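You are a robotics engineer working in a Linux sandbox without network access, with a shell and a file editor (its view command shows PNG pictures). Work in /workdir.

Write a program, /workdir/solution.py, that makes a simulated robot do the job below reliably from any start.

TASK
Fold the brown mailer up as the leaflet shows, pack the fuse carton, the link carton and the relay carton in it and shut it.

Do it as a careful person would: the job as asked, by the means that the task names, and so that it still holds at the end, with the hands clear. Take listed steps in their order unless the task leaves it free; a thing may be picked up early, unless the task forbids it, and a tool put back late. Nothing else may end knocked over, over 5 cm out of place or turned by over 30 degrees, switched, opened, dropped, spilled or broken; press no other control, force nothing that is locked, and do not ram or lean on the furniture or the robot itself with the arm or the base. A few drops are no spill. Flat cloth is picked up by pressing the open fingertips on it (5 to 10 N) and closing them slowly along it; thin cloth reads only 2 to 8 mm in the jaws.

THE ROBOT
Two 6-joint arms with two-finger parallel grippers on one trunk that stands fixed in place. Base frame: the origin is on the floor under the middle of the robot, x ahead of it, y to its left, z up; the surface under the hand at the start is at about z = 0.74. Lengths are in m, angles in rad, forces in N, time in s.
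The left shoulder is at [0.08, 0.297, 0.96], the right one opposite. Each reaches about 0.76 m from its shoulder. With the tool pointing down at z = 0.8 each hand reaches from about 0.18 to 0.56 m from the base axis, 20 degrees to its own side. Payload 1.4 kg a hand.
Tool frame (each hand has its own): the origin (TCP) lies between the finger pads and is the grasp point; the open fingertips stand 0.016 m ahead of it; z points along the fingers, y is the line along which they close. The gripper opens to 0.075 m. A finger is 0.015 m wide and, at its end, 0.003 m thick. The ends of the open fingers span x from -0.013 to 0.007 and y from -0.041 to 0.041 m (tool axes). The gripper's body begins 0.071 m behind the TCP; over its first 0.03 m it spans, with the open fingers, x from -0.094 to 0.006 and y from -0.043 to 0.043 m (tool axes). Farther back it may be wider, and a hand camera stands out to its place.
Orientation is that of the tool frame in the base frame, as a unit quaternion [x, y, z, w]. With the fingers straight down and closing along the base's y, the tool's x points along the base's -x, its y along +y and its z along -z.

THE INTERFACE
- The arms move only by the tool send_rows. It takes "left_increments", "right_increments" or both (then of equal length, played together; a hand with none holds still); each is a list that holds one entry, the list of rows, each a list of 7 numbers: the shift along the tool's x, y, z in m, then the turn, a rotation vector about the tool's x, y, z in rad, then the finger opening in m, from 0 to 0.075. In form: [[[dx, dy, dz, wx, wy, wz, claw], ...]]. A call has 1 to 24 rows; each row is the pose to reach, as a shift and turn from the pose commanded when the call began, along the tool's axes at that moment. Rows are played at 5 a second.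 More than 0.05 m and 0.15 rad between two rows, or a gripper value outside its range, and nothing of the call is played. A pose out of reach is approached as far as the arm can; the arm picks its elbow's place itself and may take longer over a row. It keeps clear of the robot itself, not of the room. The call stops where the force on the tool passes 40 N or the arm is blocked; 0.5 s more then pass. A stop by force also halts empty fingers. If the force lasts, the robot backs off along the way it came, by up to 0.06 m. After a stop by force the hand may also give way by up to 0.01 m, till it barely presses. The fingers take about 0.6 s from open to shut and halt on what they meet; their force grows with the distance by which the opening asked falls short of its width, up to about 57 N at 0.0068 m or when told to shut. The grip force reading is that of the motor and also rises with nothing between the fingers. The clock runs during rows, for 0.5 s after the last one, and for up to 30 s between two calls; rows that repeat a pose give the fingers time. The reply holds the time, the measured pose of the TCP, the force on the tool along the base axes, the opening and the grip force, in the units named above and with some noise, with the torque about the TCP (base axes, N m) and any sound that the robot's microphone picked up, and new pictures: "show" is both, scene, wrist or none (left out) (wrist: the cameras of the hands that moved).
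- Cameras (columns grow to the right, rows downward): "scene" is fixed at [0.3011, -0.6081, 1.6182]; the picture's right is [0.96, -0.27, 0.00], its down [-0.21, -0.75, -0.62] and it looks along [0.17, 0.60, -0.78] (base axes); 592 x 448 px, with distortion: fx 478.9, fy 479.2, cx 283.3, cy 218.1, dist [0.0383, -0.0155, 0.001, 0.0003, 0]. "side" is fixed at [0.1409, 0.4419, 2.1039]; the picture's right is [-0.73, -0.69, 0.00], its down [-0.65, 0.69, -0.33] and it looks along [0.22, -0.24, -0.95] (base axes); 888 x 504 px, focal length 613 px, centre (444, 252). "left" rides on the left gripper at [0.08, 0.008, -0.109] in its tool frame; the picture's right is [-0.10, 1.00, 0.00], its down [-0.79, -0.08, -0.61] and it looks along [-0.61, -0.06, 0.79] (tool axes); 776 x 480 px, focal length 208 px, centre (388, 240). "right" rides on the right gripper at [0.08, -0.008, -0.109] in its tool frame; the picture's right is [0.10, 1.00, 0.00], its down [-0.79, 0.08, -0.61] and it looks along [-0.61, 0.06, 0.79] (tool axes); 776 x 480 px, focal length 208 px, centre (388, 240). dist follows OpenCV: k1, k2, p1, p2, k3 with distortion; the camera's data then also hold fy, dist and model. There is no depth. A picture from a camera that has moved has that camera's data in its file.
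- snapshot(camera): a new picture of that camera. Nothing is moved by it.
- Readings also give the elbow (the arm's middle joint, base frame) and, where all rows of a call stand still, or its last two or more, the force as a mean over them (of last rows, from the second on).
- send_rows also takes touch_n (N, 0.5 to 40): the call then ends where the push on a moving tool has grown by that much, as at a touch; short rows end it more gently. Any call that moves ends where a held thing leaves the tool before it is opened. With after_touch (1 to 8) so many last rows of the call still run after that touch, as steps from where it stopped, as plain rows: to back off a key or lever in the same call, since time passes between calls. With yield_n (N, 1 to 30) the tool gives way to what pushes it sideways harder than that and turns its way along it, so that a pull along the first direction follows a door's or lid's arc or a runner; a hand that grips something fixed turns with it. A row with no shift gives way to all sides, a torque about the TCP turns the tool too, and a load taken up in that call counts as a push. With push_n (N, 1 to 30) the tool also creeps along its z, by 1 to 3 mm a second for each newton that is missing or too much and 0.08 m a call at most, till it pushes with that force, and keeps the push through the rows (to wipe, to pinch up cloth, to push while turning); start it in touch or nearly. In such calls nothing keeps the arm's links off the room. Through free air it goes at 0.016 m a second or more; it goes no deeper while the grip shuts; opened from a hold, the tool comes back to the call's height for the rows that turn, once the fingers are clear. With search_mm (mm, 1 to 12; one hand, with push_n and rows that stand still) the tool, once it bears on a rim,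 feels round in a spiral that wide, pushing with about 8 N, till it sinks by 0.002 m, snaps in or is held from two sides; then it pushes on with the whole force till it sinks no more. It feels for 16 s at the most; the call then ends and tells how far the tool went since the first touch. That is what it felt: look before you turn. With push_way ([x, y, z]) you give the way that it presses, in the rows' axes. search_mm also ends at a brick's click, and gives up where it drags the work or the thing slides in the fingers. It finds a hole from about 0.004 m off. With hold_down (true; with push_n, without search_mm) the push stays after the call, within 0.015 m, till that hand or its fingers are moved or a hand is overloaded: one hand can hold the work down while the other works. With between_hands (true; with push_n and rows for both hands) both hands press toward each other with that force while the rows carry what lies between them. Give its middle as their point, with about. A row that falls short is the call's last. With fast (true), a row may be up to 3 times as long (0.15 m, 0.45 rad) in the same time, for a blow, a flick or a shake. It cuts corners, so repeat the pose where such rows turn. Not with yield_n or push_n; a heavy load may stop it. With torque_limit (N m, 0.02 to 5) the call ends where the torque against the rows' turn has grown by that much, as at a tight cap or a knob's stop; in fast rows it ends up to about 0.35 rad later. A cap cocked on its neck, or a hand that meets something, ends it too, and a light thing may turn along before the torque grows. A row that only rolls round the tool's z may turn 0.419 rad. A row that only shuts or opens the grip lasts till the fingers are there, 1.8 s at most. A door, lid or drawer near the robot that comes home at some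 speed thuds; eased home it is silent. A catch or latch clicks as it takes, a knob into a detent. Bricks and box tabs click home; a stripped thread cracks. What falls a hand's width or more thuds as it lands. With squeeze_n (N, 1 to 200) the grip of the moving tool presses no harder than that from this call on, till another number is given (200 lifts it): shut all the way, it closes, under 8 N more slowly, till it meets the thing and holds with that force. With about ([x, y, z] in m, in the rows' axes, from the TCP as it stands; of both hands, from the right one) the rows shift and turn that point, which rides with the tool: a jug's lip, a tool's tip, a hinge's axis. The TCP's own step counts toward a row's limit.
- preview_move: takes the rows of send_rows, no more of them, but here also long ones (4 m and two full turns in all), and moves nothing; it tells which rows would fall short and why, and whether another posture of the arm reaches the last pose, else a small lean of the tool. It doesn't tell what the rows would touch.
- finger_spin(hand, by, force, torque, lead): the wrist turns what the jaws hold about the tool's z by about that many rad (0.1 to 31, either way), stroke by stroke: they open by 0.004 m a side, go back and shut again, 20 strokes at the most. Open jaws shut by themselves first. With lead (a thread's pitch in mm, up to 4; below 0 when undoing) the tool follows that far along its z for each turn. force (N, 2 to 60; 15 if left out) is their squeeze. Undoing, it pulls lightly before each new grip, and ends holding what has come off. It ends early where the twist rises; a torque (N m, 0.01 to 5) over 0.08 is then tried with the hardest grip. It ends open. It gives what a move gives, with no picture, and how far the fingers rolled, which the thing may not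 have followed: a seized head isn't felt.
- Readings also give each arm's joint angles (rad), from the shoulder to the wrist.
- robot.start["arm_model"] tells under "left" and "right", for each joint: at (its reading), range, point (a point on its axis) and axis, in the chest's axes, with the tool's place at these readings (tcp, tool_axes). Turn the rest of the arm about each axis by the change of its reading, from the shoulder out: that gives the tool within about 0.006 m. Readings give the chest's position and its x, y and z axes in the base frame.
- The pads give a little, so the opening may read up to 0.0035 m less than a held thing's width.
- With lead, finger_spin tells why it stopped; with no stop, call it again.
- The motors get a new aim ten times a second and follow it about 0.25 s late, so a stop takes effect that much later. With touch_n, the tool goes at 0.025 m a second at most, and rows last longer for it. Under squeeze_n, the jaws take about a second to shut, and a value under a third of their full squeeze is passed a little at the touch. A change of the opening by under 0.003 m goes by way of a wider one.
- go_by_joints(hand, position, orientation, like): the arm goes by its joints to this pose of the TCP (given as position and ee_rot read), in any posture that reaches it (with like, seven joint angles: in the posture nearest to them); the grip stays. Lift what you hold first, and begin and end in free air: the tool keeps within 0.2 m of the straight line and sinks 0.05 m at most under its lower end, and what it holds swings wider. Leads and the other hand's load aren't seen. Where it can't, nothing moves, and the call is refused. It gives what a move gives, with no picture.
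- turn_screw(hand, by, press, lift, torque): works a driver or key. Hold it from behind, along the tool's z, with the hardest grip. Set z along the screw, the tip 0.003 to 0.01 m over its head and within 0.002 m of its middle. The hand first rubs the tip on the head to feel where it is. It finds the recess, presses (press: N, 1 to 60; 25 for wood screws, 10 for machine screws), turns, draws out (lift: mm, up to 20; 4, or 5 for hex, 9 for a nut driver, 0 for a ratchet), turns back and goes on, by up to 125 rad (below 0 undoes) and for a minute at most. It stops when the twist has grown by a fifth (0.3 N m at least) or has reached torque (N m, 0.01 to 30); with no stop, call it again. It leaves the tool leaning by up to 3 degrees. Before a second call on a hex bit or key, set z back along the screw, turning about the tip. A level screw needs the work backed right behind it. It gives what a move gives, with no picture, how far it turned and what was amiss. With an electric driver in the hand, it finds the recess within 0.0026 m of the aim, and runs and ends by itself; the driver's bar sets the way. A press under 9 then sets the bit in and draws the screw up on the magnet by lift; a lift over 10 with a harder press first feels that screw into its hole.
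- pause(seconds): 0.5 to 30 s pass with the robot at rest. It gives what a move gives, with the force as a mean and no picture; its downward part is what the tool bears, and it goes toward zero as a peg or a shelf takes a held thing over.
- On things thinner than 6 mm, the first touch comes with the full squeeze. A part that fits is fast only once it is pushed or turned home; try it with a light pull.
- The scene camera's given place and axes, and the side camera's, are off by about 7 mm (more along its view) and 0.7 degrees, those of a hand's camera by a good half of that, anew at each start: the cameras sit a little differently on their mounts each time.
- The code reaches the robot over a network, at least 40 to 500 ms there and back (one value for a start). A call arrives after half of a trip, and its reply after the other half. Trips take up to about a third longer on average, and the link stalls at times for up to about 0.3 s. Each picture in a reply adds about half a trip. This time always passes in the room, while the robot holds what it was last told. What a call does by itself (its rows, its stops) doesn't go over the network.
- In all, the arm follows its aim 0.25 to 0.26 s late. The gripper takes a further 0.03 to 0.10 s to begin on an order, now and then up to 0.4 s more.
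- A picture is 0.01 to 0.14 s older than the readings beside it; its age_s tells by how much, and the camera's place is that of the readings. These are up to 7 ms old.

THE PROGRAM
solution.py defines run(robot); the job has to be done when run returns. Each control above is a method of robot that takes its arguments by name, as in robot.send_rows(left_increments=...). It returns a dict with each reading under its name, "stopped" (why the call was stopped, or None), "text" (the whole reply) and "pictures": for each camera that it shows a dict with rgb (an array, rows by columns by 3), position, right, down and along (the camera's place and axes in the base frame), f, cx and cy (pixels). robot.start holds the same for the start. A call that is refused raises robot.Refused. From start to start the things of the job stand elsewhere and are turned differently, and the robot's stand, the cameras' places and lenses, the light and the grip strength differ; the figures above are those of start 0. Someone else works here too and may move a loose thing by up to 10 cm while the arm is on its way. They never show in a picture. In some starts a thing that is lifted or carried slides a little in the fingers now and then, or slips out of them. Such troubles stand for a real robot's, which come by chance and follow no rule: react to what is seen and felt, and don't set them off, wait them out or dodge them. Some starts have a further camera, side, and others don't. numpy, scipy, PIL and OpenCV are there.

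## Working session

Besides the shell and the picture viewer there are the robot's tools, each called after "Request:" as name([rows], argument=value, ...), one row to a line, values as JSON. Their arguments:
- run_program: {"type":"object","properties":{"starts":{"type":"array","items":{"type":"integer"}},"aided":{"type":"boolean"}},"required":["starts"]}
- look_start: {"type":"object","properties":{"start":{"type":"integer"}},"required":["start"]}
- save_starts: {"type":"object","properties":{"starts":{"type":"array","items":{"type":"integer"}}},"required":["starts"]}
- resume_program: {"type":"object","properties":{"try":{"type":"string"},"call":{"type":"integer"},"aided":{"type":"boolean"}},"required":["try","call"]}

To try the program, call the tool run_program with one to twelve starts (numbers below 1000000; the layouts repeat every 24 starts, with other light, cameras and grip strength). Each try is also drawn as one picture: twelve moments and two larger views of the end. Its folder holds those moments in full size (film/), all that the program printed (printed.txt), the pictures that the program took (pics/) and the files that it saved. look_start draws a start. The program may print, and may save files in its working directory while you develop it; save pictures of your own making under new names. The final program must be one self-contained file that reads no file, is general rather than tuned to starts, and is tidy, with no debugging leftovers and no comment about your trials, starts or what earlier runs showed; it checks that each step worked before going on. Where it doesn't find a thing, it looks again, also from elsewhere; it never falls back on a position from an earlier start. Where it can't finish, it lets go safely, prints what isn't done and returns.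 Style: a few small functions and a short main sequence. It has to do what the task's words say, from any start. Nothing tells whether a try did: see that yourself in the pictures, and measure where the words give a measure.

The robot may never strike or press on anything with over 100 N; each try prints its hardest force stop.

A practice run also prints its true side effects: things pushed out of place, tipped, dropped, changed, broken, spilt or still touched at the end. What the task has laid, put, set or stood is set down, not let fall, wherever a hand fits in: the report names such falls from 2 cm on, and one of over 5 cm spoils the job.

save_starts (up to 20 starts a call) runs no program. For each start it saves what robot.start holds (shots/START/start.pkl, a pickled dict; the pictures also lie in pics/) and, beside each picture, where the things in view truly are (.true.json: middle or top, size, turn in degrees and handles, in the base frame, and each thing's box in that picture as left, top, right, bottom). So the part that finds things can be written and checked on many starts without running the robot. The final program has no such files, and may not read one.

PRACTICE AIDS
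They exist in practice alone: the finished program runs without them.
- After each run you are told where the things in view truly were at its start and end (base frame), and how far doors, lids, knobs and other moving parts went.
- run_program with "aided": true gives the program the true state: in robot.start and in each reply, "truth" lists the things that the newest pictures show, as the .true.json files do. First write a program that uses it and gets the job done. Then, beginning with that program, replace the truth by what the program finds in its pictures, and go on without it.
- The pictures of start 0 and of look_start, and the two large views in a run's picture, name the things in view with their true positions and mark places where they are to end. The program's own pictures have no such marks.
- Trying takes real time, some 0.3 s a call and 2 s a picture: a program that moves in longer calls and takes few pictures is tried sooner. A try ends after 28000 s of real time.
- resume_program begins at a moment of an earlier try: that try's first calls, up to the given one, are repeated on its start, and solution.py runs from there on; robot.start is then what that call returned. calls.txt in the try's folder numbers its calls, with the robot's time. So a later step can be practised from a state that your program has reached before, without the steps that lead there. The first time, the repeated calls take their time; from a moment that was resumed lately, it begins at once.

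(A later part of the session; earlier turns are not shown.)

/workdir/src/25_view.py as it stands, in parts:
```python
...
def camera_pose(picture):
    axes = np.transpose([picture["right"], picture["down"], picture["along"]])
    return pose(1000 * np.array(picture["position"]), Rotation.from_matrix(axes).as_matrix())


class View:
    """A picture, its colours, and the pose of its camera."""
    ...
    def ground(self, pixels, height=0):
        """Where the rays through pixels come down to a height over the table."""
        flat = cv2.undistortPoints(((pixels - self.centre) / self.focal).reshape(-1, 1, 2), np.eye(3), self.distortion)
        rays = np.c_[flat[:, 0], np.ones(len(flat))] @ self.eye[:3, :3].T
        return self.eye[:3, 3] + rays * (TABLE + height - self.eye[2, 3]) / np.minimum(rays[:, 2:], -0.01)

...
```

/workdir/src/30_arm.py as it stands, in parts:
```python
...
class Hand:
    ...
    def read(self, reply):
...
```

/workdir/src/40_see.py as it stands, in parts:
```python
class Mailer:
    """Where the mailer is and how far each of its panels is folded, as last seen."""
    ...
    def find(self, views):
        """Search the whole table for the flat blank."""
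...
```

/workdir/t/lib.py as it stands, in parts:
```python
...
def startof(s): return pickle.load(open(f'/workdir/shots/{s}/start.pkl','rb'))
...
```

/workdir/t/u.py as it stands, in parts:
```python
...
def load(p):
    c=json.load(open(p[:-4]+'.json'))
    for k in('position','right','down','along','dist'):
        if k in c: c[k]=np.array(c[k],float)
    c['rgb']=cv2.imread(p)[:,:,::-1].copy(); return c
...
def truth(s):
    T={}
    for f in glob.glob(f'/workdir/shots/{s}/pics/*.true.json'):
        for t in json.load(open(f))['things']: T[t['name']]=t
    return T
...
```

```bash
cd /workdir && for f in exp/dev.py exp/q.py exp/e.py exp/e_walls.py t/fake.py t/lib.py t/geo.py t/rec.py t/show.py t/u.py; do echo "#### $f"; cat $f; done
```

```text
#### exp/dev.py

import pickle
np.set_printoptions(precision=1,suppress=True,linewidth=200)
LOG=open('log.txt','w'); REC=[]
def log(*a): print(*a,file=LOG,flush=True)
STD={'stops so far','taken','stopped','text','clock','pictures','truth','chest position','chest axes'}
SHORT={'front wall':'front','back wall':'back','lid':'lid','tuck flap':'tuck'}
for _s,_n in((1,'right '),(-1,'left ')):
    for _a,_b in(('outer','outer wall'),('rim','wall top'),('inner','inner wall'),('wing','lid wing'),('front ear',)*2,('back ear',)*2): SHORT[_n+_b]=(_a,_s)
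def setup(robot,s):
    if 'arm_model' not in robot.start: robot.start['arm_model']=pickle.load(open(f'/workdir/shots/{s}/start.pkl','rb'))['arm_model']
    c=Cell(robot); CAL=pickle.load(open('/workdir/t/CAL.pkl','rb')); c.fake=type(robot).__name__=='FakeRobot'
    if not c.fake:
        for h in c.hands.values(): h.bias,h.base,h.eye=[CAL[s,h.name][k] for k in('bias','base','M')]
    c.B=robot.B if c.fake else CAL[s]; take=c.take; c.n=0; c.A={}; c.A0={}; c.M=None; c.M0=None
    def t(r):
        c.n+=1
        if 'left_joint angles' in r: take(r)
        x={k:v for k,v in r.items() if k not in STD and not k.startswith(('left_','right_')) and 'allow' not in k}
        if x or r['stopped']: log('  #',c.n,x.get('con') or x or r['stopped'])
        for t in r.get('truth') or []:
            if 'now' in t and t['name'][13:] in SHORT: c.A[SHORT[t['name'][13:]]]=t['now']
            if t['name']=='brown mailer': c.M=(*[round(1000*v) for v in t['centre'][:2]],t['yaw'],t['tilt'])
        REC.append(dict(n=c.n,at={h.name:h.at for h in c.hands.values()},r={k:v for k,v in r.items() if k!='pictures'},q={h.name:h.joints for h in c.hands.values()},pics=r['pictures'],A=dict(c.A),M=c.M))
    c.take=t
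    return c
def tip(p,R,t=(0,0,16)): return pose(np.asarray(p,float)-R@t,R)
def state(c,tag='',*hs):
    Bi=inv(c.B); ch={(n if isinstance(n,str) else n[0]+'LR'[n[1]>0]):a for n,a in c.A.items() if abs(a-c.A0.get(n,0))>.9}
    c.A0.update({n:a for n,a in c.A.items() if abs(a-c.A0.get(n,0))>.9})
    log(c.n,tag,*[f"{h.name[0]} err{carry(Bi@h.at,16*Z)-carry(Bi@h.step.pose,16*Z)} F{(Bi[:3,:3]@h.force).round().astype(int)} g{h.opening:.1f}" for h in hs],c.M if c.M!=c.M0 else '',' '.join(f'{k}={v}' for k,v in ch.items())); c.M0=c.M
def done(): pickle.dump(REC,open('rec.pkl','wb'))
def startno(robot):
    import os
    return int(sys.argv[1]) if type(robot).__name__=='FakeRobot' else int(os.getcwd().split('start')[-1].split('_')[0])
#### exp/q.py

class Mailer: pass
def note(tag=''):
    if not C.fake and not tag.startswith(' '): C.take(C.robot.snapshot(camera='scene'))
    state(C,tag,C.last)
    if C.fake: log('      ',C.robot.report())
def look(*cams):
    for cam in cams: C.take(C.robot.snapshot(camera=cam))
    x,y,yaw,_=C.M; C.B=M.pose=pose([x,y,740],turn(Z,yaw)); M.angles=dict(C.A)
def sync(**A):
    if C.fake: C.swing({h:Step(pose([300,-h.side*370,960],pointing(0,0)),26) for h in C.hands.values()})
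    if C.fake: C.robot.set({(k if k[-1] not in'LR' else (k[:-1].replace('_',' '),1 if k[-1]=='R' else -1)):v for k,v in A.items()})
    else:
        for h in C.hands.values():
            r=C.robot.start
            try: C.take(C.robot.go_by_joints(hand=h.name,position=r[h.name+'_position'],orientation=r[h.name+'_ee_rot']))
            except C.robot.Refused as e: log('refused',e)
            if h.gap<12: h.gap=0
    look('scene','left','right'); note(' sync')
def take_edge(w,name,x,width):
    for i in range(4):
        if M.angles.get(name,0)>17: return scoop(w,x,width)
        span(w,x,width,M.angles.get(name,0),50-M.angles.get(name,0)); look(w.hand.name); note(' rel')
    raise Trouble('span')
def run(robot):
    global C,M
    C=c=setup(robot,startno(robot)); M=Mailer(); M.pose=c.B; M.angles={}; c.last=c.right
    play=c.play
    def p(rows,options): c.last=list(rows)[0]; play(rows,options)
    c.play=p
    try: go(Worker(c,c.left,M),Worker(c,c.right,M))
    except Trouble as e: log('TROUBLE',e)
    finally: done()
#### exp/e.py
def ears(w):
    fold_ear(w,'back',pointing(134,38,-120)); fold_ear(w,'front',pointing(190,35,0))
def go(L,R):
    sync(front=20); l,r=Worker(C,C.left,M,180),Worker(C,C.right,M,180)
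    raise_front(l); rest(l); look('scene')
    raise_back(r,l); r.shift([-130,0,10]); look('scene','right')
    hold_front(R); R.move(front_grip(0,1)); tow(R,pose([420,0,740],turn(Z,-90))); R.move(front_grip(0,8)); look('scene','right'); note('towed')
    ears(L); let_go(R); rest(R); look('scene'); hold_front(L); look('scene','left'); ears(R); look('scene')
    roll_side(R,L); look("left","right"); let_go(R); look("left","right"); note(" end")
#### exp/e_walls.py
def take_edge(w,name,x,width):
    for i in range(3):
        if M.angles.get(name,0)>17: return scoop(w,x,width)
        span(w,x,width,M.angles.get(name,0),50-M.angles.get(name,0)); look(w.hand.name); note('rel')
    raise Trouble('span')
def go(L,R):
    sync(front=20)
    rest(R)
    raise_front(L); rest(L); look('scene'); note()
    raise_back(R,L); rest(R); look('scene'); note()
#### t/fake.py
# local mujoco stand-in for the robot and the blank (dev only)
import sys,pickle,os,mujoco,traceback; sys.path.insert(0,'/workdir/t')
from u import *
os.makedirs('/tmp/fake',exist_ok=True); os.chdir('/tmp/fake')
exec(compile(open('/workdir/solution.py').read(),'/workdir/solution.py','exec')); exec(open('/workdir/t/geo.py').read())
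SAG=SAG*0; EL=np.radians(float(os.environ.get('EL',19)))
f3=lambda v:' '.join('%.6g'%x for x in np.ravel(v))
LONG={'front':'front wall','back':'back wall','lid':'lid','tuck':'tuck flap','outer':'outer wall','rim':'wall top','inner':'inner wall','wing':'lid wing','front ear':'front ear','back ear':'back ear'}
sn=lambda n:n if isinstance(n,str) else n[0].replace(' ','_')+'LR'[n[1]>0]
class FakeRobot:
    Refused=RuntimeError; fake=True
    def __init__(s,n,B=None):
        s.start=pickle.load(open(f'/workdir/shots/{n}/start.pkl','rb')); T=truth(n); t=T['brown mailer']
        s.B=B if B is not None else pose([t['centre'][0]*1000,t['centre'][1]*1000,740],turn(Z,t['yaw']))
        s.H={h:Hand(h,s.start) for h in('left','right')}; A=[];W=[];ACT=[];EQ=[]; s.V={}
        def geom(name,v,at): A.append(f'<mesh name="{name}" vertex="{f3(v/1000)}"/>'); s.V[name]=v; return f'<geom name="{name}" type="mesh" mesh="{name}" {at}/>'
        for k,(hn,h) in enumerate(s.H.items()):
            ch=h.chain; P=arm_parts(h,ch.home,0); c=hn[0].upper(); at=f'contype="{2<<k}" conaffinity="{1+(4>>k)}" friction="0.45" mass="0"'
            own={2:['fore'],3:['m5','l4'],5:['body','motor','cam','rod']}
            for j in range(6):
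                kp=STIFFNESS[j]; W.append(f'<body gravcomp="1"><inertial pos="{f3(ch.points[j]/1000)}" mass="0.4" diaginertia="1e-3 1e-3 1e-3"/><joint name="{c}{j}" pos="{f3(ch.points[j]/1000)}" axis="{f3(ch.axes[j])}" damping="{kp*.05}" frictionloss="{.3 if j<3 else .04}"/>'+''.join(geom(c+p,P[p],at) for p in own.get(j,[])))
                ACT.append(f'<position joint="{c}{j}" kp="{kp}"/>')
            for g in(1,-1):
                pad=carry(ch.tool,box((-7,6),(-g*.15,g*1),(15.5,-14)))
                W.append(f'<body gravcomp="1"><inertial pos="{f3(ch.tool[:3,3]/1000)}" mass="0.1" diaginertia="1e-4 1e-4 1e-4"/><joint name="{c}g{g}" type="slide" axis="{f3(g*ch.tool[:3,1])}" damping="400" armature="1"/>'+geom(c+"f%+d"%g,P["f%+d"%g],at.replace("0.45","0.9"))+geom(c+'F%+d'%g,P['F%+d'%g],at)+geom(c+'p%+d'%g,pad,at.replace('0.45','1'))+'</body>')
            ACT.append(f'<position joint="{c}g1" kp="33000" forcerange="-114 114"/>'); EQ.append(f'<joint joint1="{c}g1" joint2="{c}g-1" solref="0.004 1" solimp="0.99 0.999 0.001"/>'); W.append('</body>'*6)
        def panel(n):
            par,pt,ax,o=PANELS[n]; o=np.where(np.abs(o)==62,o*66/62,o); v=carry(s.B,np.r_[np.c_[o,0*o[:,0]],np.c_[o,0*o[:,0]+3]]); ln=np.ptp(o@ax[:2])
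            j='<freejoint name="box"/>' if par is None else f'<joint name="{sn(n)}" pos="{f3(carry(s.B,pt)/1000)}" axis="{f3(s.B[:3,:3]@ax)}" stiffness="{ln*.007}" damping="{ln*5e-5}" armature="3e-5" range="-60 178"/>'
            return f'<body name="{sn(n)}">{j}'+geom(sn(n),v,'density="260" friction="0.4" contype="1" conaffinity="7"')+''.join(panel(k) for k in PANELS if PANELS[k][0]==n)+'</body>'
        W.append(panel('floor'))
        W.append(geom('table',box((270,950),(-650,650),(700,740)),'friction="0.65" contype="1" conaffinity="7"')+geom('beam',box((-80,150),(-400,400),(830,895)),'contype="1" conaffinity="7"'))
        s.m=m=mujoco.MjModel.from_xml_string(f'<mujoco><option timestep="0.001" integrator="implicitfast" cone="elliptic" impratio="10"><flag multiccd="enable"/></option><default><geom solref="0.003 1" solimp="0.98 0.999 0.0005"/></default><asset>{"".join(A)}</asset><worldbody>{"".join(W)}</worldbody><equality>{"".join(EQ)}</equality><actuator>{"".join(ACT)}</actuator></mujoco>')
        import copy; s.m2=copy.copy(m); s.m2.geom_margin[m.geom_contype>1]=.012; s.m2.opt.enableflags=0; s.d2=mujoco.MjData(s.m2); s.near={}; s.gn=[m.geom(i).name for i in range(m.ngeom)]
        s.d=d=mujoco.MjData(m); s.names=[n for n in PANELS if n!='floor']; s.adr=np.array([m.joint(sn(n)).qposadr[0] for n in s.names])
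        s.jid=[m.joint(sn(n)).id for n in s.names]; s.k0=m.jnt_stiffness[s.jid].copy()
        d.qpos[[6,7,14,15]]=.0375; d.ctrl[[6,13]]=.0375; s.frames=[]; s.con={}; s.sim(.1); s.start=dict(s.start,**s.reply())
    def sim(s,t,to=None):
        m,d=s.m,s.d; c0=d.ctrl.copy(); n=int(t/.005); f=np.zeros(6)
        for i in range(n):
            if to is not None: d.ctrl[:]=c0+(to-c0)*(i+1)/n
            mujoco.mj_step(m,d,5); q=d.qpos[s.adr]; m.qpos_spring[s.adr]=np.clip(m.qpos_spring[s.adr],np.minimum(.72*(q-EL),.58*q),np.maximum(q*1.8,q*.72)+EL)
            m.jnt_stiffness[s.jid]=np.minimum(m.jnt_stiffness[s.jid],s.k0*np.interp(np.degrees(np.abs(q)),[11,16],[1,.16]))
            if i%10==9:
                now={}
                for k in np.nonzero(m.geom_contype[d.contact.geom].max(1)>1)[0]:
                    mujoco.mj_contactForce(m,d,k,f); key='/'.join(sorted(m.geom(g).name for g in d.contact.geom[k])); now[key]=now.get(key,0)+f[0]
                for k,v in now.items(): s.con[k]=max(s.con.get(k,0),v)
        s.d2.qpos[:]=d.qpos; mujoco.mj_kinematics(s.m2,s.d2); mujoco.mj_collision(s.m2,s.d2)
        for (a,b),x in zip(s.d2.contact.geom,s.d2.contact.dist):
            if m.geom_contype[a]<m.geom_contype[b]: a,b=b,a
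            if m.geom_contype[a]>1 and s.gn[a][1]!='p': key=s.gn[a].rstrip('+-1')+'/'+s.gn[b]; s.near[key]=min(s.near.get(key,99),x*1000)
    def report(s):
        F={}
        for k,v in s.allcon.items():
            k='/'.join(x[0]+'f' if x[1:2]=='p' and x[0] in 'LR' else x.rstrip('+-1') for x in k.split('/')); F[k]=max(F.get(k,0),v)
        t=' '.join(f'{k}:{F[k]:.0f}N' if k in F else f'{k}:{v:.0f}' for k,v in sorted(s.near.items(),key=lambda x:x[1]) if v<9); s.near={}; s.allcon={}; return t
    allcon={}
    def reply(s):
        for k,v in s.con.items(): s.allcon[k]=max(s.allcon.get(k,0),v)
        d=s.d; r=dict(clock=round(d.time,1),pictures={},stopped=None,text='',con=' '.join(f'{k}:{v:.0f}' for k,v in s.con.items() if v>.1)); s.con={}
        del r['con']
        for k,(hn,h) in enumerate(s.H.items()):
            q=h.chain.home+d.qpos[8*k:8*k+6]; T,Jc=h.chain.forward(q); J=np.zeros(7); J[h.chain.used]=q
            w=-np.linalg.solve(Jc.T,d.actuator_force[7*k:7*k+6])
            r.update({hn+'_joint angles':J,hn+'_position':T[:3,3]/1000,hn+'_ee_rot':Rotation.from_matrix(T[:3,:3]).as_quat(),hn+'_finger_gap':2*d.qpos[8*k+6],hn+'_ft_force':w[:3]*1000,hn+'_gripper_force':round(-d.actuator_force[7*k+6]/2,1)})
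        b=d.body('floor'); s.now=F=pose(b.xpos*1000,b.xmat.reshape(3,3))@s.B
        r['truth']=[dict(name='brown mailer',centre=(carry(F,(0,0,1.5))/1000).round(3).tolist(),yaw=round(np.degrees(np.arctan2(F[1,0],F[0,0]))),tilt=round(np.degrees(np.arccos(min(1,F[2,2])))))]
        r['truth']+=[dict(name='brown mailer '+(LONG[n] if isinstance(n,str) else ('left ','right ')[n[1]>0]+LONG[n[0]]),now=round(float(np.degrees(d.qpos[a])),1)) for n,a in zip(s.names,s.adr)]
        return r
    def send_rows(s,**k):
        c0=s.d.ctrl.copy(); rows={i:k[hn+'_increments'][0] for i,hn in enumerate(s.H) if hn+'_increments' in k}
        for n in range(len(next(iter(rows.values())))):
            to=s.d.ctrl.copy()
            for i,rr in rows.items():
                ch=list(s.H.values())[i].chain; T=ch.forward(ch.home+c0[7*i:7*i+6])[0]@nudge(np.array(rr[n][:6])*[1000,1000,1000,1,1,1])
                w=offset(ch.forward(ch.home+to[7*i:7*i+6])[0],T); assert norm(w[:3])<50 and norm(w[3:])<.15,w
                to[7*i:7*i+6]=ch.inverse(T,ch.home+to[7*i:7*i+6])-ch.home; to[7*i+6]=rr[n][6]/2 if rr[n][6]>0 else -.002
                if 'squeeze_n' in k: s.m.actuator_forcerange[7*i+6]=np.array([-2,2])*min(57,k['squeeze_n'])
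            s.sim(.2,to)
        s.sim(.4); s.frames.append({n:carry(pose(1000*s.d.xpos[b],s.d.xmat[b].reshape(3,3)),v) for n,v in s.V.items() for b in[s.m.geom(n).bodyid[0]]}); return s.reply()
    def pause(s,**k): s.sim(.3); return s.reply()
    def snapshot(s,**k): return s.reply()
    def set(s,angles):
        for n,a in angles.items(): i=s.adr[s.names.index(n)]; s.d.qpos[i]=s.m.qpos_spring[i]=np.radians(a)
if __name__=='__main__':
    a=[float(x) for x in sys.argv[2:]]
    R=FakeRobot(int(sys.argv[1]),pose([a[0],a[1],740],turn(Z,a[2])) if a else None)
    try: run(R); print('dry run ok')
    except Exception: print(''.join(traceback.format_exc().splitlines(True)[3:]).replace('  File "/workdir/solution.py", ','').replace('~','').replace('^',''))
    pickle.dump((R.B,R.frames),open('frames.pkl','wb'))
#### t/lib.py
import sys,pickle,time,os; sys.path.insert(0,'/workdir/t')
from u import *
for _f in sorted(glob.glob('/workdir/src/*.py')): exec(compile(open(_f).read(),_f,'exec'))
np.set_printoptions(precision=1,suppress=True,linewidth=200)
TR=[]
def trace(*a): TR.append(a)
def note(*a): pass
def startof(s): return pickle.load(open(f'/workdir/shots/{s}/start.pkl','rb'))
class Rb:
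    def __init__(s,n): s.start=startof(n)
wrap=lambda a,p=360:(a+p/2)%p-p/2
#### t/geo.py
# convex piece model of the robot (dev only)
from scipy.spatial import ConvexHull
import itertools
def box(x,y,z): return np.array(list(itertools.product(x,y,z)),float)
def cyl(a,b,r,n=10):
    a,b=np.array(a,float),np.array(b,float); d=(b-a)/np.linalg.norm(b-a); u=np.cross(d,X if abs(d[0])<.8 else Y); u/=np.linalg.norm(u); v=np.cross(d,u)
    t=np.arange(n)*2*np.pi/n; ring=r*(np.cos(t)[:,None]*u+np.sin(t)[:,None]*v); return np.r_[a+ring,b+ring]
def hand_parts(gap,side):
    P={}
    for s in(1,-1):
        sec=lambda x0,th,z:box((x0,7),(s*gap/2,s*(gap/2+th)),(z,))
        P['f%+d'%s]=np.r_[sec(-6,3,16),sec(-48,19,-35)]
        P['F%+d'%s]=np.r_[sec(-48,19,-35),sec(-90,27,-55),sec(-92,35,-72)]
    P['body']=box((-94,6),(-45,45),(-71,-92)); P['motor']=cyl((-44,0,-92),(-44,0,-198),30)
    P['cam']=box((66,102),(-8*side-18,-8*side+18),(-138,-102)); P['rod']=cyl((-20,0,-132),(80,-8*side,-125),7,6)
    return P
def arm_parts(h,q,gap):
    qq=h.bend(q); F=h.base@h.chain.links(qq); T=F[-1]@h.chain.tool
    P={k:carry(T,v) for k,v in hand_parts(gap,h.side).items()}
    p=np.array([carry(f,a) for f,a in zip(F,h.chain.points)]); ax=np.array([f[:3,:3]@a for f,a in zip(F,h.chain.axes)])
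    w=carry(T,(-44,0,-166)); out=ax[4]*np.sign(ax[4]@(p[4]-w))
    P['m5']=cyl(w+30*out,w+88*out,31); P['l4']=np.r_[cyl(p[3]-35*ax[3],p[3]+35*ax[3],32),cyl(w+30*out,w+60*out,31)]
    P['fore']=cyl(p[2],p[3],36)
    return P
def card_parts(B,angles):
    F=panel_frames(angles); P={}
    for n,(_,_,_,o) in PANELS.items(): P[n if isinstance(n,str) else '%s%+d'%n]=carry(B@F[n],np.r_[np.c_[o,0*o[:,0]],np.c_[o,0*o[:,0]+3]])
    return P
def wire(im,prj,P,col,s=1):
    for v in P.values():
        H=ConvexHull(v); uv=prj(v)*s
        for i,(sx,nb) in enumerate(zip(H.simplices,H.neighbors)):
            for k in range(3):
                if nb[k]>i and H.equations[i,:3]@H.equations[nb[k],:3]<.99:
                    a,b=np.delete(sx,k); cv2.line(im,tuple((uv[a]*16).astype(int)),tuple((uv[b]*16).astype(int)),col,1,cv2.LINE_AA,4)
#### t/rec.py
# rec.py RUN hand n0 n1 : tip positions of a hand in the mailer frame
import sys,glob,pickle; sys.path.insert(0,'/workdir/t')
exec(open('/workdir/src/10_kin.py').read())
np.set_printoptions(precision=1,suppress=True,linewidth=200)
d=sorted(glob.glob('/workdir/runs/'+('' if sys.argv[1]=='-' else sys.argv[1])+'*'))[-1]; R=pickle.load(open(d+'/rec.pkl','rb')); h=sys.argv[2]
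for r in R:
    if int(sys.argv[3])<=r['n']<=int(sys.argv[4]) and h+'_ft_force' in r['r']:
        B=pose([*r['M'][:2],740],turn(Z,r['M'][2])); T=inv(B)@r['at'][h]; g=r['r'][h+'_finger_gap']*500
        print(r['n'],r['M'],carry(T,(6,g,16)),carry(T,(6,-g,16)),'z',T[:3,2].round(2),'F',B[:3,:3].T@r['r'][h+'_ft_force'])
#### t/show.py
import sys,glob,os; sys.path.insert(0,'/workdir/t')
from u import *
# show.py run pattern cols scale [x0 y0 x1 y1]
d=sorted(glob.glob('/workdir/runs/*'+('' if sys.argv[1]=='-' else sys.argv[1])))[-1]
fs=[f for p in sys.argv[2].split(',') for f in sorted(glob.glob(f'{d}/pics/{p}.png'))]
print(d,len(fs))
if os.path.exists('/workdir/v/a.jpg'): os.remove('/workdir/v/a.jpg')
mont(fs,'/workdir/v/a.jpg',int(sys.argv[3]),float(sys.argv[4]),[int(a) for a in sys.argv[5:9]])
#### t/u.py
import cv2,numpy as np,json,glob
def load(p):
    c=json.load(open(p[:-4]+'.json'))
    for k in('position','right','down','along','dist'):
        if k in c: c[k]=np.array(c[k],float)
    c['rgb']=cv2.imread(p)[:,:,::-1].copy(); return c
def proj(c,P):
    d=np.asarray(P,float)-c['position']; z=d@c['along']; x=d@c['right']/z; y=d@c['down']/z
    if 'dist' in c:
        k1,k2,p1,p2,k3=c['dist']; r=x*x+y*y; k=1+k1*r+k2*r*r+k3*r**3
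        x,y=x*k+2*p1*x*y+p2*(r+2*x*x),y*k+p1*(r+2*y*y)+2*p2*x*y
    return np.stack([c['cx']+c['f']*x,c['cy']+c.get('fy',c['f'])*y],-1)
def truth(s):
    T={}
    for f in glob.glob(f'/workdir/shots/{s}/pics/*.true.json'):
        for t in json.load(open(f))['things']: T[t['name']]=t
    return T
def mont(files,out,cols=3,scale=1.,crop=None):
    ims=[]
    for f in files:
        im=cv2.imread(f) if isinstance(f,str) else f
        if crop: im=im[crop[1]:crop[3],crop[0]:crop[2]]
        im=cv2.resize(im,None,fx=scale,fy=scale,interpolation=cv2.INTER_CUBIC if scale>1 else cv2.INTER_AREA)
        if isinstance(f,str): cv2.putText(im,f.split('/')[-1][:-4],(3,14),0,0.5,(0,0,255),1)
        ims.append(im)
    H=max(i.shape[0] for i in ims);W=max(i.shape[1] for i in ims)
    rows=-(-len(ims)//cols); M=np.zeros((rows*H,cols*W,3),np.uint8)
    for k,i in enumerate(ims): M[k//cols*H:k//cols*H+i.shape[0],k%cols*W:k%cols*W+i.shape[1]]=i
    cv2.imwrite(out,M)
```

```bash
cd /workdir && cat runs/049_start18/log.txt | tail -60; ls runs/049_start18 runs/049_start18/film; cat /tmp/t1.py /tmp/t2.py /tmp/t3.py; cat exp/cal.py
```

```text
5  sync r err[ 0.2 -0.1 -0. ] F[-1  0  0] g0.0 (391, 32, -177.0, 0) front=19.8
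9 scoop l err[0.  2.  2.6] F[0 0 1] g2.4 (392, 22, -178.0, 0) front=36.2
14 over l err[-4.2  1.3  5. ] F[-1  2  8] g2.3 (399, 37, -177.0, 0) front=139.4 front earL=-6.7 front earR=-6.7
15  back l err[-6.7 -3.7  7.8] F[ 3 -1 17] g2.2 (402, 38, -177.0, 0) front=86.5 front earL=-1.0 front earR=-1.0
18 left l err[-0.5  0.1 -1.1] F[-1  0 -1] g26.6 (394, -29, -175.0, 0) front=83.0
27 span 49.8 inside 8 g -30.2 r err[  2.4  -6.4 -12.1] F[-1  1  8] g26.9 (394, -30, -175.0, 0) tuck=16.8
30  rel r err[ 0.2 -0.1 -0.5] F[ 0  0 -2] g63.7  
37 span 33.2 inside 8 g -4.2 r err[ 2.9  1.6 -1.6] F[-1  1 14] g50.9  tuck=53.9
41  rel r err[ 0.4  1.1 -0.7] F[-1  0 -1] g61.9 (394, -29, -175.0, 0) tuck=23.2
45 scoop r err[0.9 0.3 0. ] F[-1  2  1] g2.3 (393, -27, -175.0, 0) tuck=37.0
51 98 r err[ 1.4  1.6 -0.6] F[-1 -1  9] g2.3 (394, -29, -175.0, 0) back=92.3 tuck=-22.0 lid=7.5
57 over r err[-1.1  1.3  0.7] F[ 2 -2  4] g2.3 (395, -30, -175.0, 0) back=136.8 back earR=-3.4 tuck=-32.2
58  back r err[-0.3 -0.8 -1.1] F[-1 -2  5] g2.3 (395, -34, -175.0, 0) back=99.8 back earL=-1.2 back earR=-1.2 tuck=-23.2 lid=0.9
61 left r err[ 0.1  0.8 -0.4] F[ 1 -1 -4] g25.9 (395, -35, -175.0, 0) back=78.8 tuck=-7.4 lid=-0.1
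69 hold front r err[ 1.3  0.  -0.3] F[-1 -1 11] g2.5 (395, -34, -175.0, 0) front=89.6
75 towed r err[-0.5  2.4 -0.1] F[-2  1 10] g2.5 (424, 1, -91.0, 0) back=72.7
77  at ear l err[-0.1 -0.1  0.8] F[ 0  3 -1] g0.1  
81 152 l err[-0.7 -0.  -0.8] F[-1  1  0] g0.1  back=69.5 back earL=143.2
84 rel l err[0.3 0.7 0.2] F[ 0  3 -1] g0.1  back earL=85.5
87  at ear l err[ 0.4 -0.3 -0.2] F[-1  1  0] g0.1  
91 152 l err[-2.1 -0.3 -1.5] F[0 1 0] g0.1  front earL=151.8
94 rel l err[ 0.2 -1.   0.2] F[ 0  4 -2] g0.1  front earL=90.9
96 left r err[ 0.5 -0.7 -1.3] F[-2  3 -1] g25.5  front=83.2
103 hold front l err[-1.6  0.8  0.2] F[-3 -4 10] g2.8  front=89.7
107  at ear r err[ 0.  -1.2  1.6] F[0 2 0] g0.0  
111 152 r err[ 0.7 -1.4 -0.3] F[ 0 -1  1] g0.0 (425, 1, -91.0, 0) back earR=143.0
114 rel r err[-0.   0.5 -2.2] F[ 0  1 -2] g0.0  back earR=85.4
117  at ear r err[-0.1 -0.9  1.3] F[1 0 1] g0.0  
121 152 r err[ 1.2 -0.1 -0.6] F[ 1  1 -1] g0.0  front earR=153.4
124 rel r err[0.9 0.  1. ] F[ 0  4 -1] g0.0  front earR=91.9
128 lifted l err[ 0.1  0.6 -0.3] F[ 2  4 -2] g2.8 (424, 1, -91.0, 11) front=79.5
131 down l err[-13.5  -1.6  -1.4] F[-10  -1  27] g2.6 (426, 16, -90.0, 0) front=90.7 outerR=1.7 rimR=5.6 innerR=5.6
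133 under 30.0 r err[0.3 0.  0.7] F[ 0  2 -2] g0.0  outerR=0.5 rimR=0.2 innerR=0.3
135 under 60.0 r err[ 0.1 -2.2 -0.1] F[ 1  1 -2] g0.0  
137 under 90.0 r err[ 0.2 -1.2 -0.3] F[ 1 -3  2] g0.0  
139 astride 120 r err[ 0.5 -0.5  0.5] F[ 0 -2  3] g39.6 (426, 15, -90.0, 0) 
141 astride 150 r err[ 0.5 -1.4  0.7] F[ 2 -3  3] g70.2  
143 astride 180 r err[ 0.9 -1.1  0. ] F[ 1 -1 -2] g60.3  
145 astride 210 r err[ 0.7 -0.8  0.6] F[ 1  0 -3] g46.0  
147 astride 240 r err[-0.   0.3  0.3] F[ 3 -3  2] g28.1  
149 astride 270 r err[-2.   0.7  1.1] F[ 1 -2  2] g8.3  front earR=74.4
151 squeezed r err[-4.3  3.   1.7] F[ 0 -1  0] g2.5 (427, 9, -90.0, 0) front earR=87.5
155 left r err[-0.5  0.5 -1. ] F[ 0  1 -1] g26.3 (427, 8, -90.0, 0) 
157  end r err[-0.5  0.5 -1. ] F[ 0  1 -1] g26.3  
runs/049_start18:
calls.txt
film
film.png
log.txt
pics
printed.txt
rec.pkl
solution.py

runs/049_start18/film:
00_194s.png
01_272s.png
02_314s.png
03_414s.png
04_441s.png
05_517s.png
06_538s.png
07_615s.png
08_632s.png
09_650s.png
10_657s.png
11_664s.png
exec(open('/workdir/t/lib.py').read())
for s in range(24):
    T=truth(s); st=startof(s); V=[View(st['pictures'][c],camera_pose(st['pictures'][c])) for c in('scene','left','right')]
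    m=Mailer(None); t0=time.time(); m.pose=np.eye(4); t=T['brown mailer']; tr=np.r_[1000*np.array(t['centre'][:2]),t['yaw']]; a=wrap(m.numbers()-tr); t1=time.time()
    out=[]
    for c in CARTONS:
        t=T[c.name]
        out.append(''.join(','.join(f"{norm(p[:2,3]-1000*np.array(t['centre'][:2])):.0f}/{abs(wrap(heading_of(p)-t['yaw'],180)):.0f}" for e,p in spot_carton(v,c))+'|' for v in V))
    print(s,*out)
exec(open('/workdir/t/lib.py').read())
CAL=pickle.load(open('/workdir/t/CAL.pkl','rb'))
for s in(18,22,23):
    d=f'/workdir/runs/005_start{s}/'; L=pickle.load(open(d+'log.pkl','rb')); c=Cell(Rb(s)); m=Mailer(c); shots=[]; test=[]
    st=startof(s); m.find([View(st['pictures'][k],camera_pose(st['pictures'][k])) for k in('scene','left','right')])
    for h in c.hands.values():
        for k,(f,r) in enumerate(zip(sorted(glob.glob(d+f'pics/*_{h.name}.png'))[1:],[r for r in L[4:] if r and r['hand']==h.name])):
            h.read(r); p=load(f); (shots if k<8 else test).append((View(p,camera_pose(p)),h,h.joints))
    p=load(sorted(glob.glob(d+'pics/*scene.png'))[1]); t0=time.time(); calibrate(c,m,View(p,c.scene),shots)
    print(s,f'{time.time()-t0:.1f}s',TR[-1],m.numbers(),CAL[s][:2,3])
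    for h in c.hands.values():
        K=CAL[s,h.name]; g=Hand(h.name,st); g.bias,g.base=K['bias'],K['base']
        e=np.array([carry(inv(m.pose)@h.true(q),16*Z)-carry(inv(CAL[s])@g.true(q),16*Z) for v,hh,q in test if hh is h]); print('  ',e.mean(0),e.std(0))
src=open('/tmp/t2.py').read().replace('(18,22,23)','(18,)'); exec(src)
G=m.pose@inv(CAL[18]); R=pickle.load(open('/workdir/runs/049_start18/rec.pkl','rb')); rng=np.random.default_rng(0)
for r in R:
    if 'scene' in r['pics'] and r['n'] in(3,9,18,20,45,61,63,75,84,94,96,98,114,124,125,133):
        A={k:v for k,v in r['A'].items() if abs(v)>3}; m.bent=list(A); m.angles=dict.fromkeys(PANELS,0); m.angles.update(A); m.pose=G@lying(*r['M'][:3]); tr=m.numbers()
        m.arrange(tr+rng.normal(size=len(tr))*np.r_[15,15,4,[8]*len(A)]); t0=time.time()
        try: m.fit([View(r['pics']['scene'],c.scene)])
        except Trouble as e: print('T',end='')
        print(r['n'],f'{time.time()-t0:.1f}s',TR[-1][1],TR[-1][2],wrap(m.numbers()-tr),tr[3:].round())
print(m.bent)

import pickle
def read(r,h): return pose(1000*np.array(r[h+'_position']),Rotation.from_quat(r[h+'_ee_rot']).as_matrix())
def run(robot):
    s=robot.start; H=('left','right')
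    ch={h:Chain(s['arm_model'][h],np.array([0,0,0.96])) for h in H}
    aim={h:read(s,h) for h in H}; L=[dict(s,pictures=None)]
    rng=np.random.default_rng(1)
    def path(h,T):
        d=offset(aim[h],T); n=int(max(np.linalg.norm(d[:3])/40,np.linalg.norm(d[3:])/0.14))+1
        return [d*i/n for i in range(1,n+1)]
    def ok(h,T):
        q=ch[h].home; P=path(h,T)
        for d in P:
            q=ch[h].inverse(aim[h]@nudge(d),q)
            if q is None or q[2]<0.45 or (q<ch[h].limits[:,0]+0.06).any() or (q>ch[h].limits[:,1]-0.06).any(): return False
        return len(P)<23
    def go(h,T,**k):
        P=path(h,T)
        r=robot.send_rows(**{h+'_increments':[[[*(d[:3]/1000).tolist(),*d[3:].tolist(),0.0] for d in P+P[-1:]]]},**k)
        aim[h]=T
        if r['stopped'] or 'reach' in r['text']: print(r['text'])
        L.append(dict(r,pictures=None,aim=T,hand=h,call=len(L)))
    for h,sg in zip(H,(1,-1)): go(h,pose([250,sg*450,1000],pointing(sg*30,10)))
    robot.snapshot(camera='scene'); L.append(None)
    for h,sg in zip(H,(1,-1)):
        n=0
        while n<22:
            T=pose([rng.uniform(330,540),rng.uniform(-120,200) if sg>0 else rng.uniform(-150,130),rng.uniform(815,920)],turn(Z,-sg*45)@turn(Y,-rng.uniform(0,55))@turn(X,rng.uniform(-35,35))@pointing(0,0,rng.uniform(-100,100)))
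            if ok(h,T): go(h,T,show='wrist'); n+=1
        go(h,pose([350,sg*200,950],pointing(-sg*20,10)))
        go(h,pose([250,sg*450,1000],pointing(sg*30,10)))
    pickle.dump(L,open('log.pkl','wb'))
```

View /workdir/start0/pics/000_scene.png

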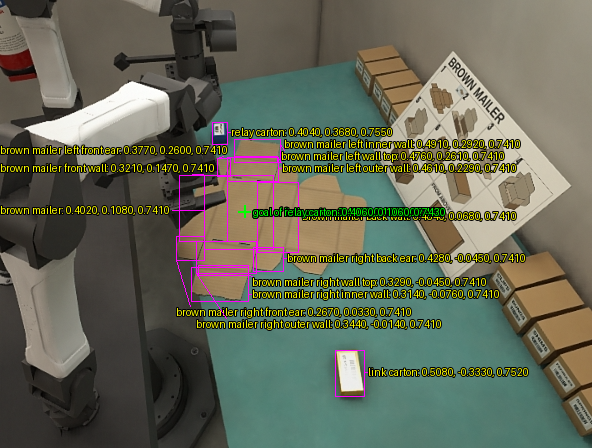

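```bash
cd /workdir && cat > /tmp/l.py <<'E'
exec(open('/workdir/t/lib.py').read())
for s in range(24):
    T=truth(s); st=startof(s)
    f=lambda n:f"({T[n]['centre'][0]*1000:4.0f},{T[n]['centre'][1]*1000:4.0f},{T[n]['yaw']:4.0f})" if n in T else '-'
    print(s,f('brown mailer'),*[f(c.name) for c in CARTONS],np.array(st['left_position'])*1000,np.array(st['right_position'])*1000)
print(T.keys())
E
python3 /tmp/l.py
```

```text
0 ( 402, 108,-116) ( 311, 349,  74) ( 508,-333,  77) ( 404, 368,-100) [306.1 249.8 951.5] [270.9 -33.5 952. ]
1 ( 408,  50, -85) ( 682, 345, 134) ( 565,-184,  76) ( 396, 428,-178) [306.7 247.2 952. ] [268.1 -56.3 951.6]
2 ( 465,-159,  36) ( 461, 355, 167) ( 507,-381, 100) ( 352, 233, 105) [309.8 126.2 952.9] [ 341.3 -198.6  952.8]
3 ( 526,-142,  86) ( 387, 174, 133) ( 449,-539,-143) ( 591, 246,  27) [325.8  72.4 952.8] [ 333.5 -211.6  952.8]
4 ( 526, -55, 145) ( 503, 199, -69) ( 604,-403, 178) ( 351, 305, -78) [352.3 180.2 952.8] [ 307.7 -129.8  979.5]
5 ( 525,  57,  75) ( 427, 364, 167) ( 402,-235,-168) ( 574, 366, -50) [334.  272.6 952.7] [268.7 -52.8 952.8]
6 ( 479,  99,-147) ( 374, 313,-170) ( 296,-139, 170) ( 620, 388, -73) [274.5 282.4 996. ] [270.5 -41.2 952.7]
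7 ( 374, -50, -87) ( 298, 295, -63) ( 342,-398, 152) ( 579, 190,  87) [319.9  95.7 952.8] [ 350.5 -183.5  952.7]
8 ( 417, -91,-111) ( 490, 317,  81) ( 429,-424,  53) ( 385, 239,-139) [ 304.5  138.4 1014.8] [ 288.4 -168.8  992.7]
9 ( 512,  -4, 155) ( 562, 260,-122) ( 574,-313,  36) ( 390, 201,  35) [316.5 534.8 951.7] [ 309.2 -126.3  952.8]
10 ( 446, -85, -64) ( 380, 196,  23) ( 479,-504, -21) ( 515, 193,-168) [267.   57.  974.4] [ 328.7 -218.  1002.6]
11 ( 480,  16, 171) ( 378, 247, 160) ( 460,-346, -41) ( 433, 361,-155) [361.2 159.1 953. ] [320.1 -95.5 953.2]
12 ( 436, 108,-101) ( 345, 354,  87) ( 379,-370, 142) ( 463, 406,  71) [284.  275.3 994.7] [272.6 -19.7 952.9]
13 ( 398, 113, -85) ( 595, 364, -16) ( 633,-240,  17) ( 402, 469, 174) [ 293.9  264.5 1023. ] [273.2  -4.7 978.5]
14 ( 501,  76,-140) ( 525, 351, 120) ( 508,-279,   6) ( 385, 350, 154) [323.6 226.9 952.7] [321.3 -90.6 953.2]
15 ( 423,  20,-111) ( 499, 366,  -9) ( 555,-350, -63) ( 373, 314, 166) [353.1 176.  952.7] [319.8 -97.1 952.7]
16 ( 498,  42,-170) ( 388, 233,  81) ( 457,-372,  45) ( 432, 413, -38) [ 296.7  152.5 1000.3] [ 258.4  -88.5 1007. ]
17 ( 487,-147,   5) ( 501, 359, 173) ( 475,-357,-128) ( 356, 346,-126) [318.5 102.9 952.5] [ 312.6 -117.7  997.6]
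18 ( 409, -43, -93) ( 433, 261, -68) ( 328,-363, -79) ( 325, 262,-172) [ 259.1  465.4 1011.2] [ 310.2 -121.9  952.2]
19 ( 429,  76, -76) ( 302, 408,-177) ( 359,-314,-162) ( 505, 317, 155) [317.2 234.7 988.6] [272.8 -25.2 952. ]
20 ( 455,-161, -51) ( 423,  71, -82) ( 355,-493,  85) ( 409, 203,-111) [273.   17.8 952.5] [ 284.4 -274.   952.5]
21 ( 485, -91,-122) ( 350, 235,-156) ( 509,-382,   3) ( 456, 300, -86) [268.  454.6 989.3] [ 307.  -131.2  952.8]
22 ( 454,  46, -89) ( 479, 416, -91) ( 613,-283, -21) ( 624, 507,  13) [ 215.6  508.2 1025.6] [268.9 -47.  951.8]
23 ( 429,   7, -96) ( 483, 275,-171) ( 554,-250, -48) ( 579, 296, 110) [299.8 556.5 952.1] [322.9 -85.  951.8]
dict_keys(['brown mailer', 'fuse carton', 'brown mailer inside', 'link carton', 'relay carton', 'brown mailer right front ear', 'brown mailer right outer wall', 'brown mailer front wall', 'brown mailer right wall top', 'brown mailer right inner wall', 'brown mailer right back ear', 'brown mailer back wall', 'brown mailer left front ear', 'brown mailer left outer wall', 'brown mailer right lid wing', 'brown mailer left wall top'])
```

View /workdir/runs/049_start18/film.png

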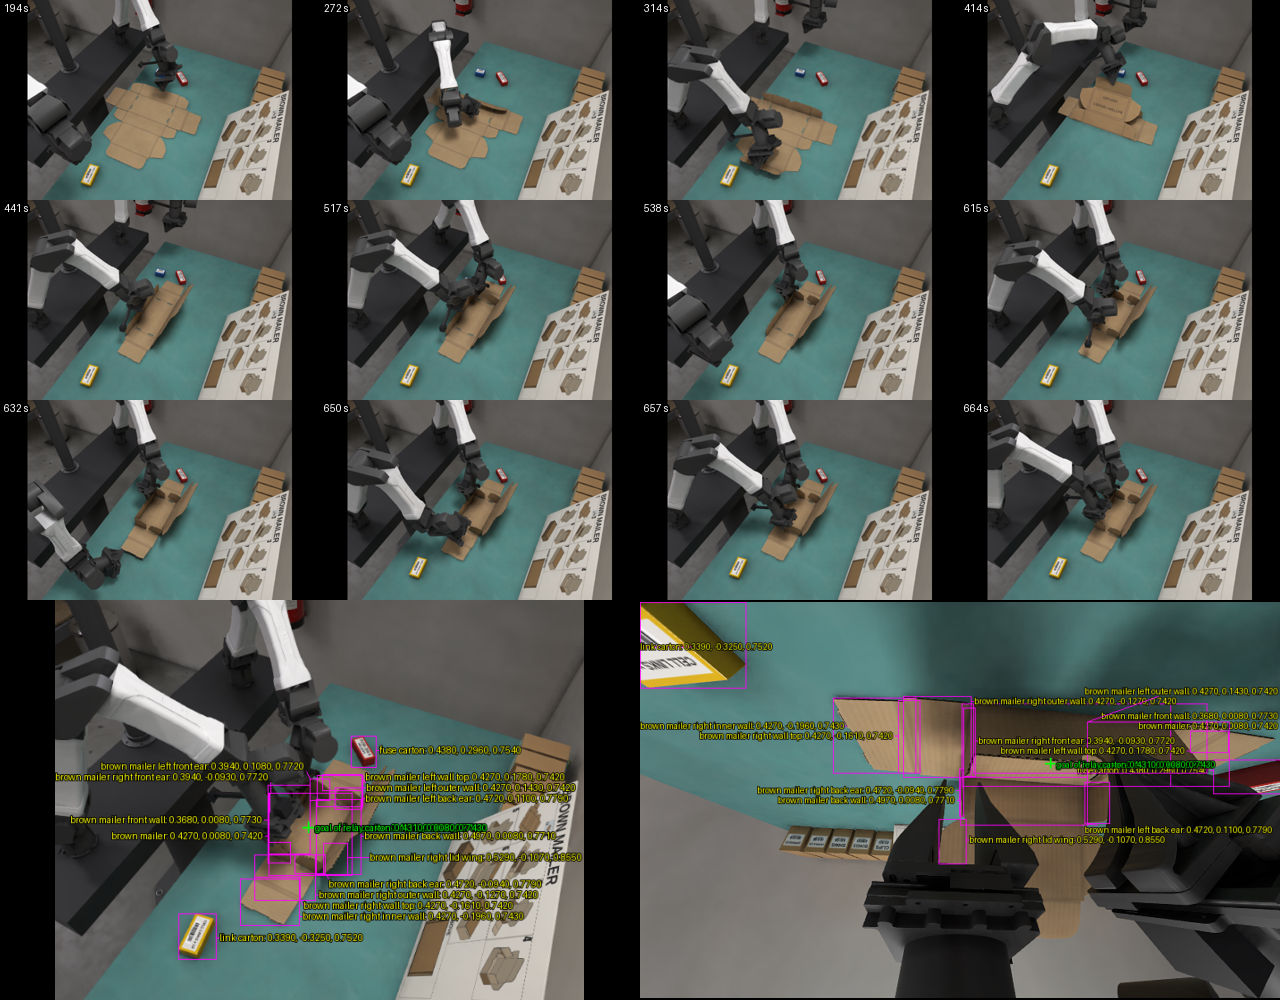

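```bash
cd /workdir && cat > /tmp/l.py <<'E'
exec(open('/workdir/t/lib.py').read())
out=[]
for s in range(24):
    st=startof(s); P=[]
    for k in st['pictures']:
        v=View(st['pictures'][k],camera_pose(st['pictures'][k]))
        if k in('scene','side'):
            m=cv2.morphologyEx(np.uint8(v.table),cv2.MORPH_OPEN,np.ones((5,5))); P.append(v.ground(np.argwhere(m)[::7,::-1].astype(float)))
    P=np.concatenate(P); P=P[(P[:,0]>400)&(P[:,0]<700)]
    out.append(f"{s}:{np.percentile(P[:,1],.1):.0f}..{np.percentile(P[:,1],99.95):.0f}")
print(*out)
R=pickle.load(open('/workdir/runs/049_start18/rec.pkl','rb'))
print([(r['n'],r['r']['clock'],r['A'].get('back'),r['M'][2]) for r in R if 58<=r['n']<=85])
t0=time.time(); m=Mailer(None); m.find([View(st['pictures'][k],camera_pose(st['pictures'][k])) for k in('scene','left','right')]); print(time.time()-t0)
print(R[30]['r']['text'])
E
python3 /tmp/l.py; tail -5 runs/049_start18/calls.txt
```

```text
0:-597..611 1:-526..707 2:-648..550 3:-697..506 4:-655..548 5:-535..655 6:-506..604 7:-653..568 8:-648..549 9:-592..623 10:-716..502 11:-654..546 12:-614..606 13:-507..684 14:-593..638 15:-655..565 16:-607..610 17:-572..640 18:-644..551 19:-600..602 20:-696..512 21:-648..553 22:-549..658 23:-581..610
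274 660.0 s snapshot
275 662.7 s send_rows
276 663.0 s snapshot
277 663.4 s snapshot
278 663.8 s snapshotTraceback (most recent call last):
  File "/tmp/l.py", line 13, in <module>
    print([(r['n'],r['r']['clock'],r['A'].get('back'),r['M'][2]) for r in R if 58<=r['n']<=85])
                   ~~~~~~^^^^^^^^^
KeyError: 'clock'
```

```bash
cd /workdir && sed -i "s/r\['r'\]\['clock'\]/r['r'].get('clock')/; s/range(24)/range(1)/" /tmp/l.py && python3 /tmp/l.py; head -5 runs/049_start18/calls.txt; sed -n 120,128p runs/049_start18/calls.txt; grep -h -o -i "sound[^\n]*" runs/*/log.txt | sort | uniq -c | head
```

```text
0:-597..611
[(58, 418.1, 99.8, -175.0), (59, 419.6, 87.3, -175.0), (60, 422.1, 78.8, -175.0), (61, None, 78.8, -175.0), (62, 425.1, 78.8, -175.0), (63, None, 78.8, -175.0), (64, None, 78.8, -175.0), (65, 427.7, 78.8, -175.0), (66, 429.5, 78.8, -175.0), (67, 431.3, 78.4, -175.0), (68, 432.5, 78.4, -175.0), (69, None, 78.4, -175.0), (70, 434.1, 78.0, -175.0), (71, 439.5, 72.7, -91.0), (72, 440.6, 72.7, -91.0), (73, None, 72.7, -91.0), (74, None, 72.7, -91.0), (75, None, 72.7, -91.0), (76, 445.4, 72.7, -91.0), (77, 447.4, 72.7, -91.0), (78, 453.0, 71.2, -91.0), (79, 454.0, 69.5, -91.0), (80, 474.8, 69.5, -91.0), (81, None, 69.5, -91.0), (82, 478.6, 69.5, -91.0), (83, 480.8, 69.5, -91.0), (84, None, 69.5, -91.0), (85, 486.7, 69.5, -91.0)]
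0.7901127338409424
clock: 304.5
left_position: [0.3026, 0.3653, 0.9623]
left_ee_rot: [-0.024, 0.999, -0.007, -0.047]
left_ft_force: [0.1, 0.7, 0.2]
left_moment: [0.05, -0.04, 0.01]
left_finger_gap: 0.0266
left_gripper_force: 0.0
left_joint angles: [-0.227, 0.173, 0.0, 1.728, 1.335, 1.576, -0.18]
left_elbow: [0.1255, 0.3162, 1.2201]
right_position: [0.4158, -0.2943, 0.8211]
right_ee_rot: [-0.016, 0.976, 0.063, 0.209]
right_ft_force: [0.1, 0.3, 0.3]
right_moment: [0.05, 0.02, -0.02]
right_finger_gap: 0.0628
right_gripper_force: 0.0
right_joint angles: [-0.049, 0.305, 0.0, 2.162, 0.258, 1.419, -0.051]
right_elbow: [0.1593, -0.3038, 1.2124]
right joints allow a turn about the tool's z of: [2.094, -2.094]
chest position: [-0.0001, -0.0001, 0.9601]
chest axes: [[1.0, 0.0, 0.0], [0.0, 1.0, 0.0], [0.0, 0.0, 1.0]]
1 3.7 s send_rows
2 5.3 s send_rows
3 11.0 s send_rows
4 12.3 s send_rows
5 14.3 s send_rows
120 193.5 s snapshot
121 193.9 s snapshot
122 195.1 s go_by_joints
123 196.1 s go_by_joints
124 196.3 s snapshot
125 196.7 s snapshot
126 197.1 s snapshot
127 199.7 s send_rows
128 202.7 s send_rows
```

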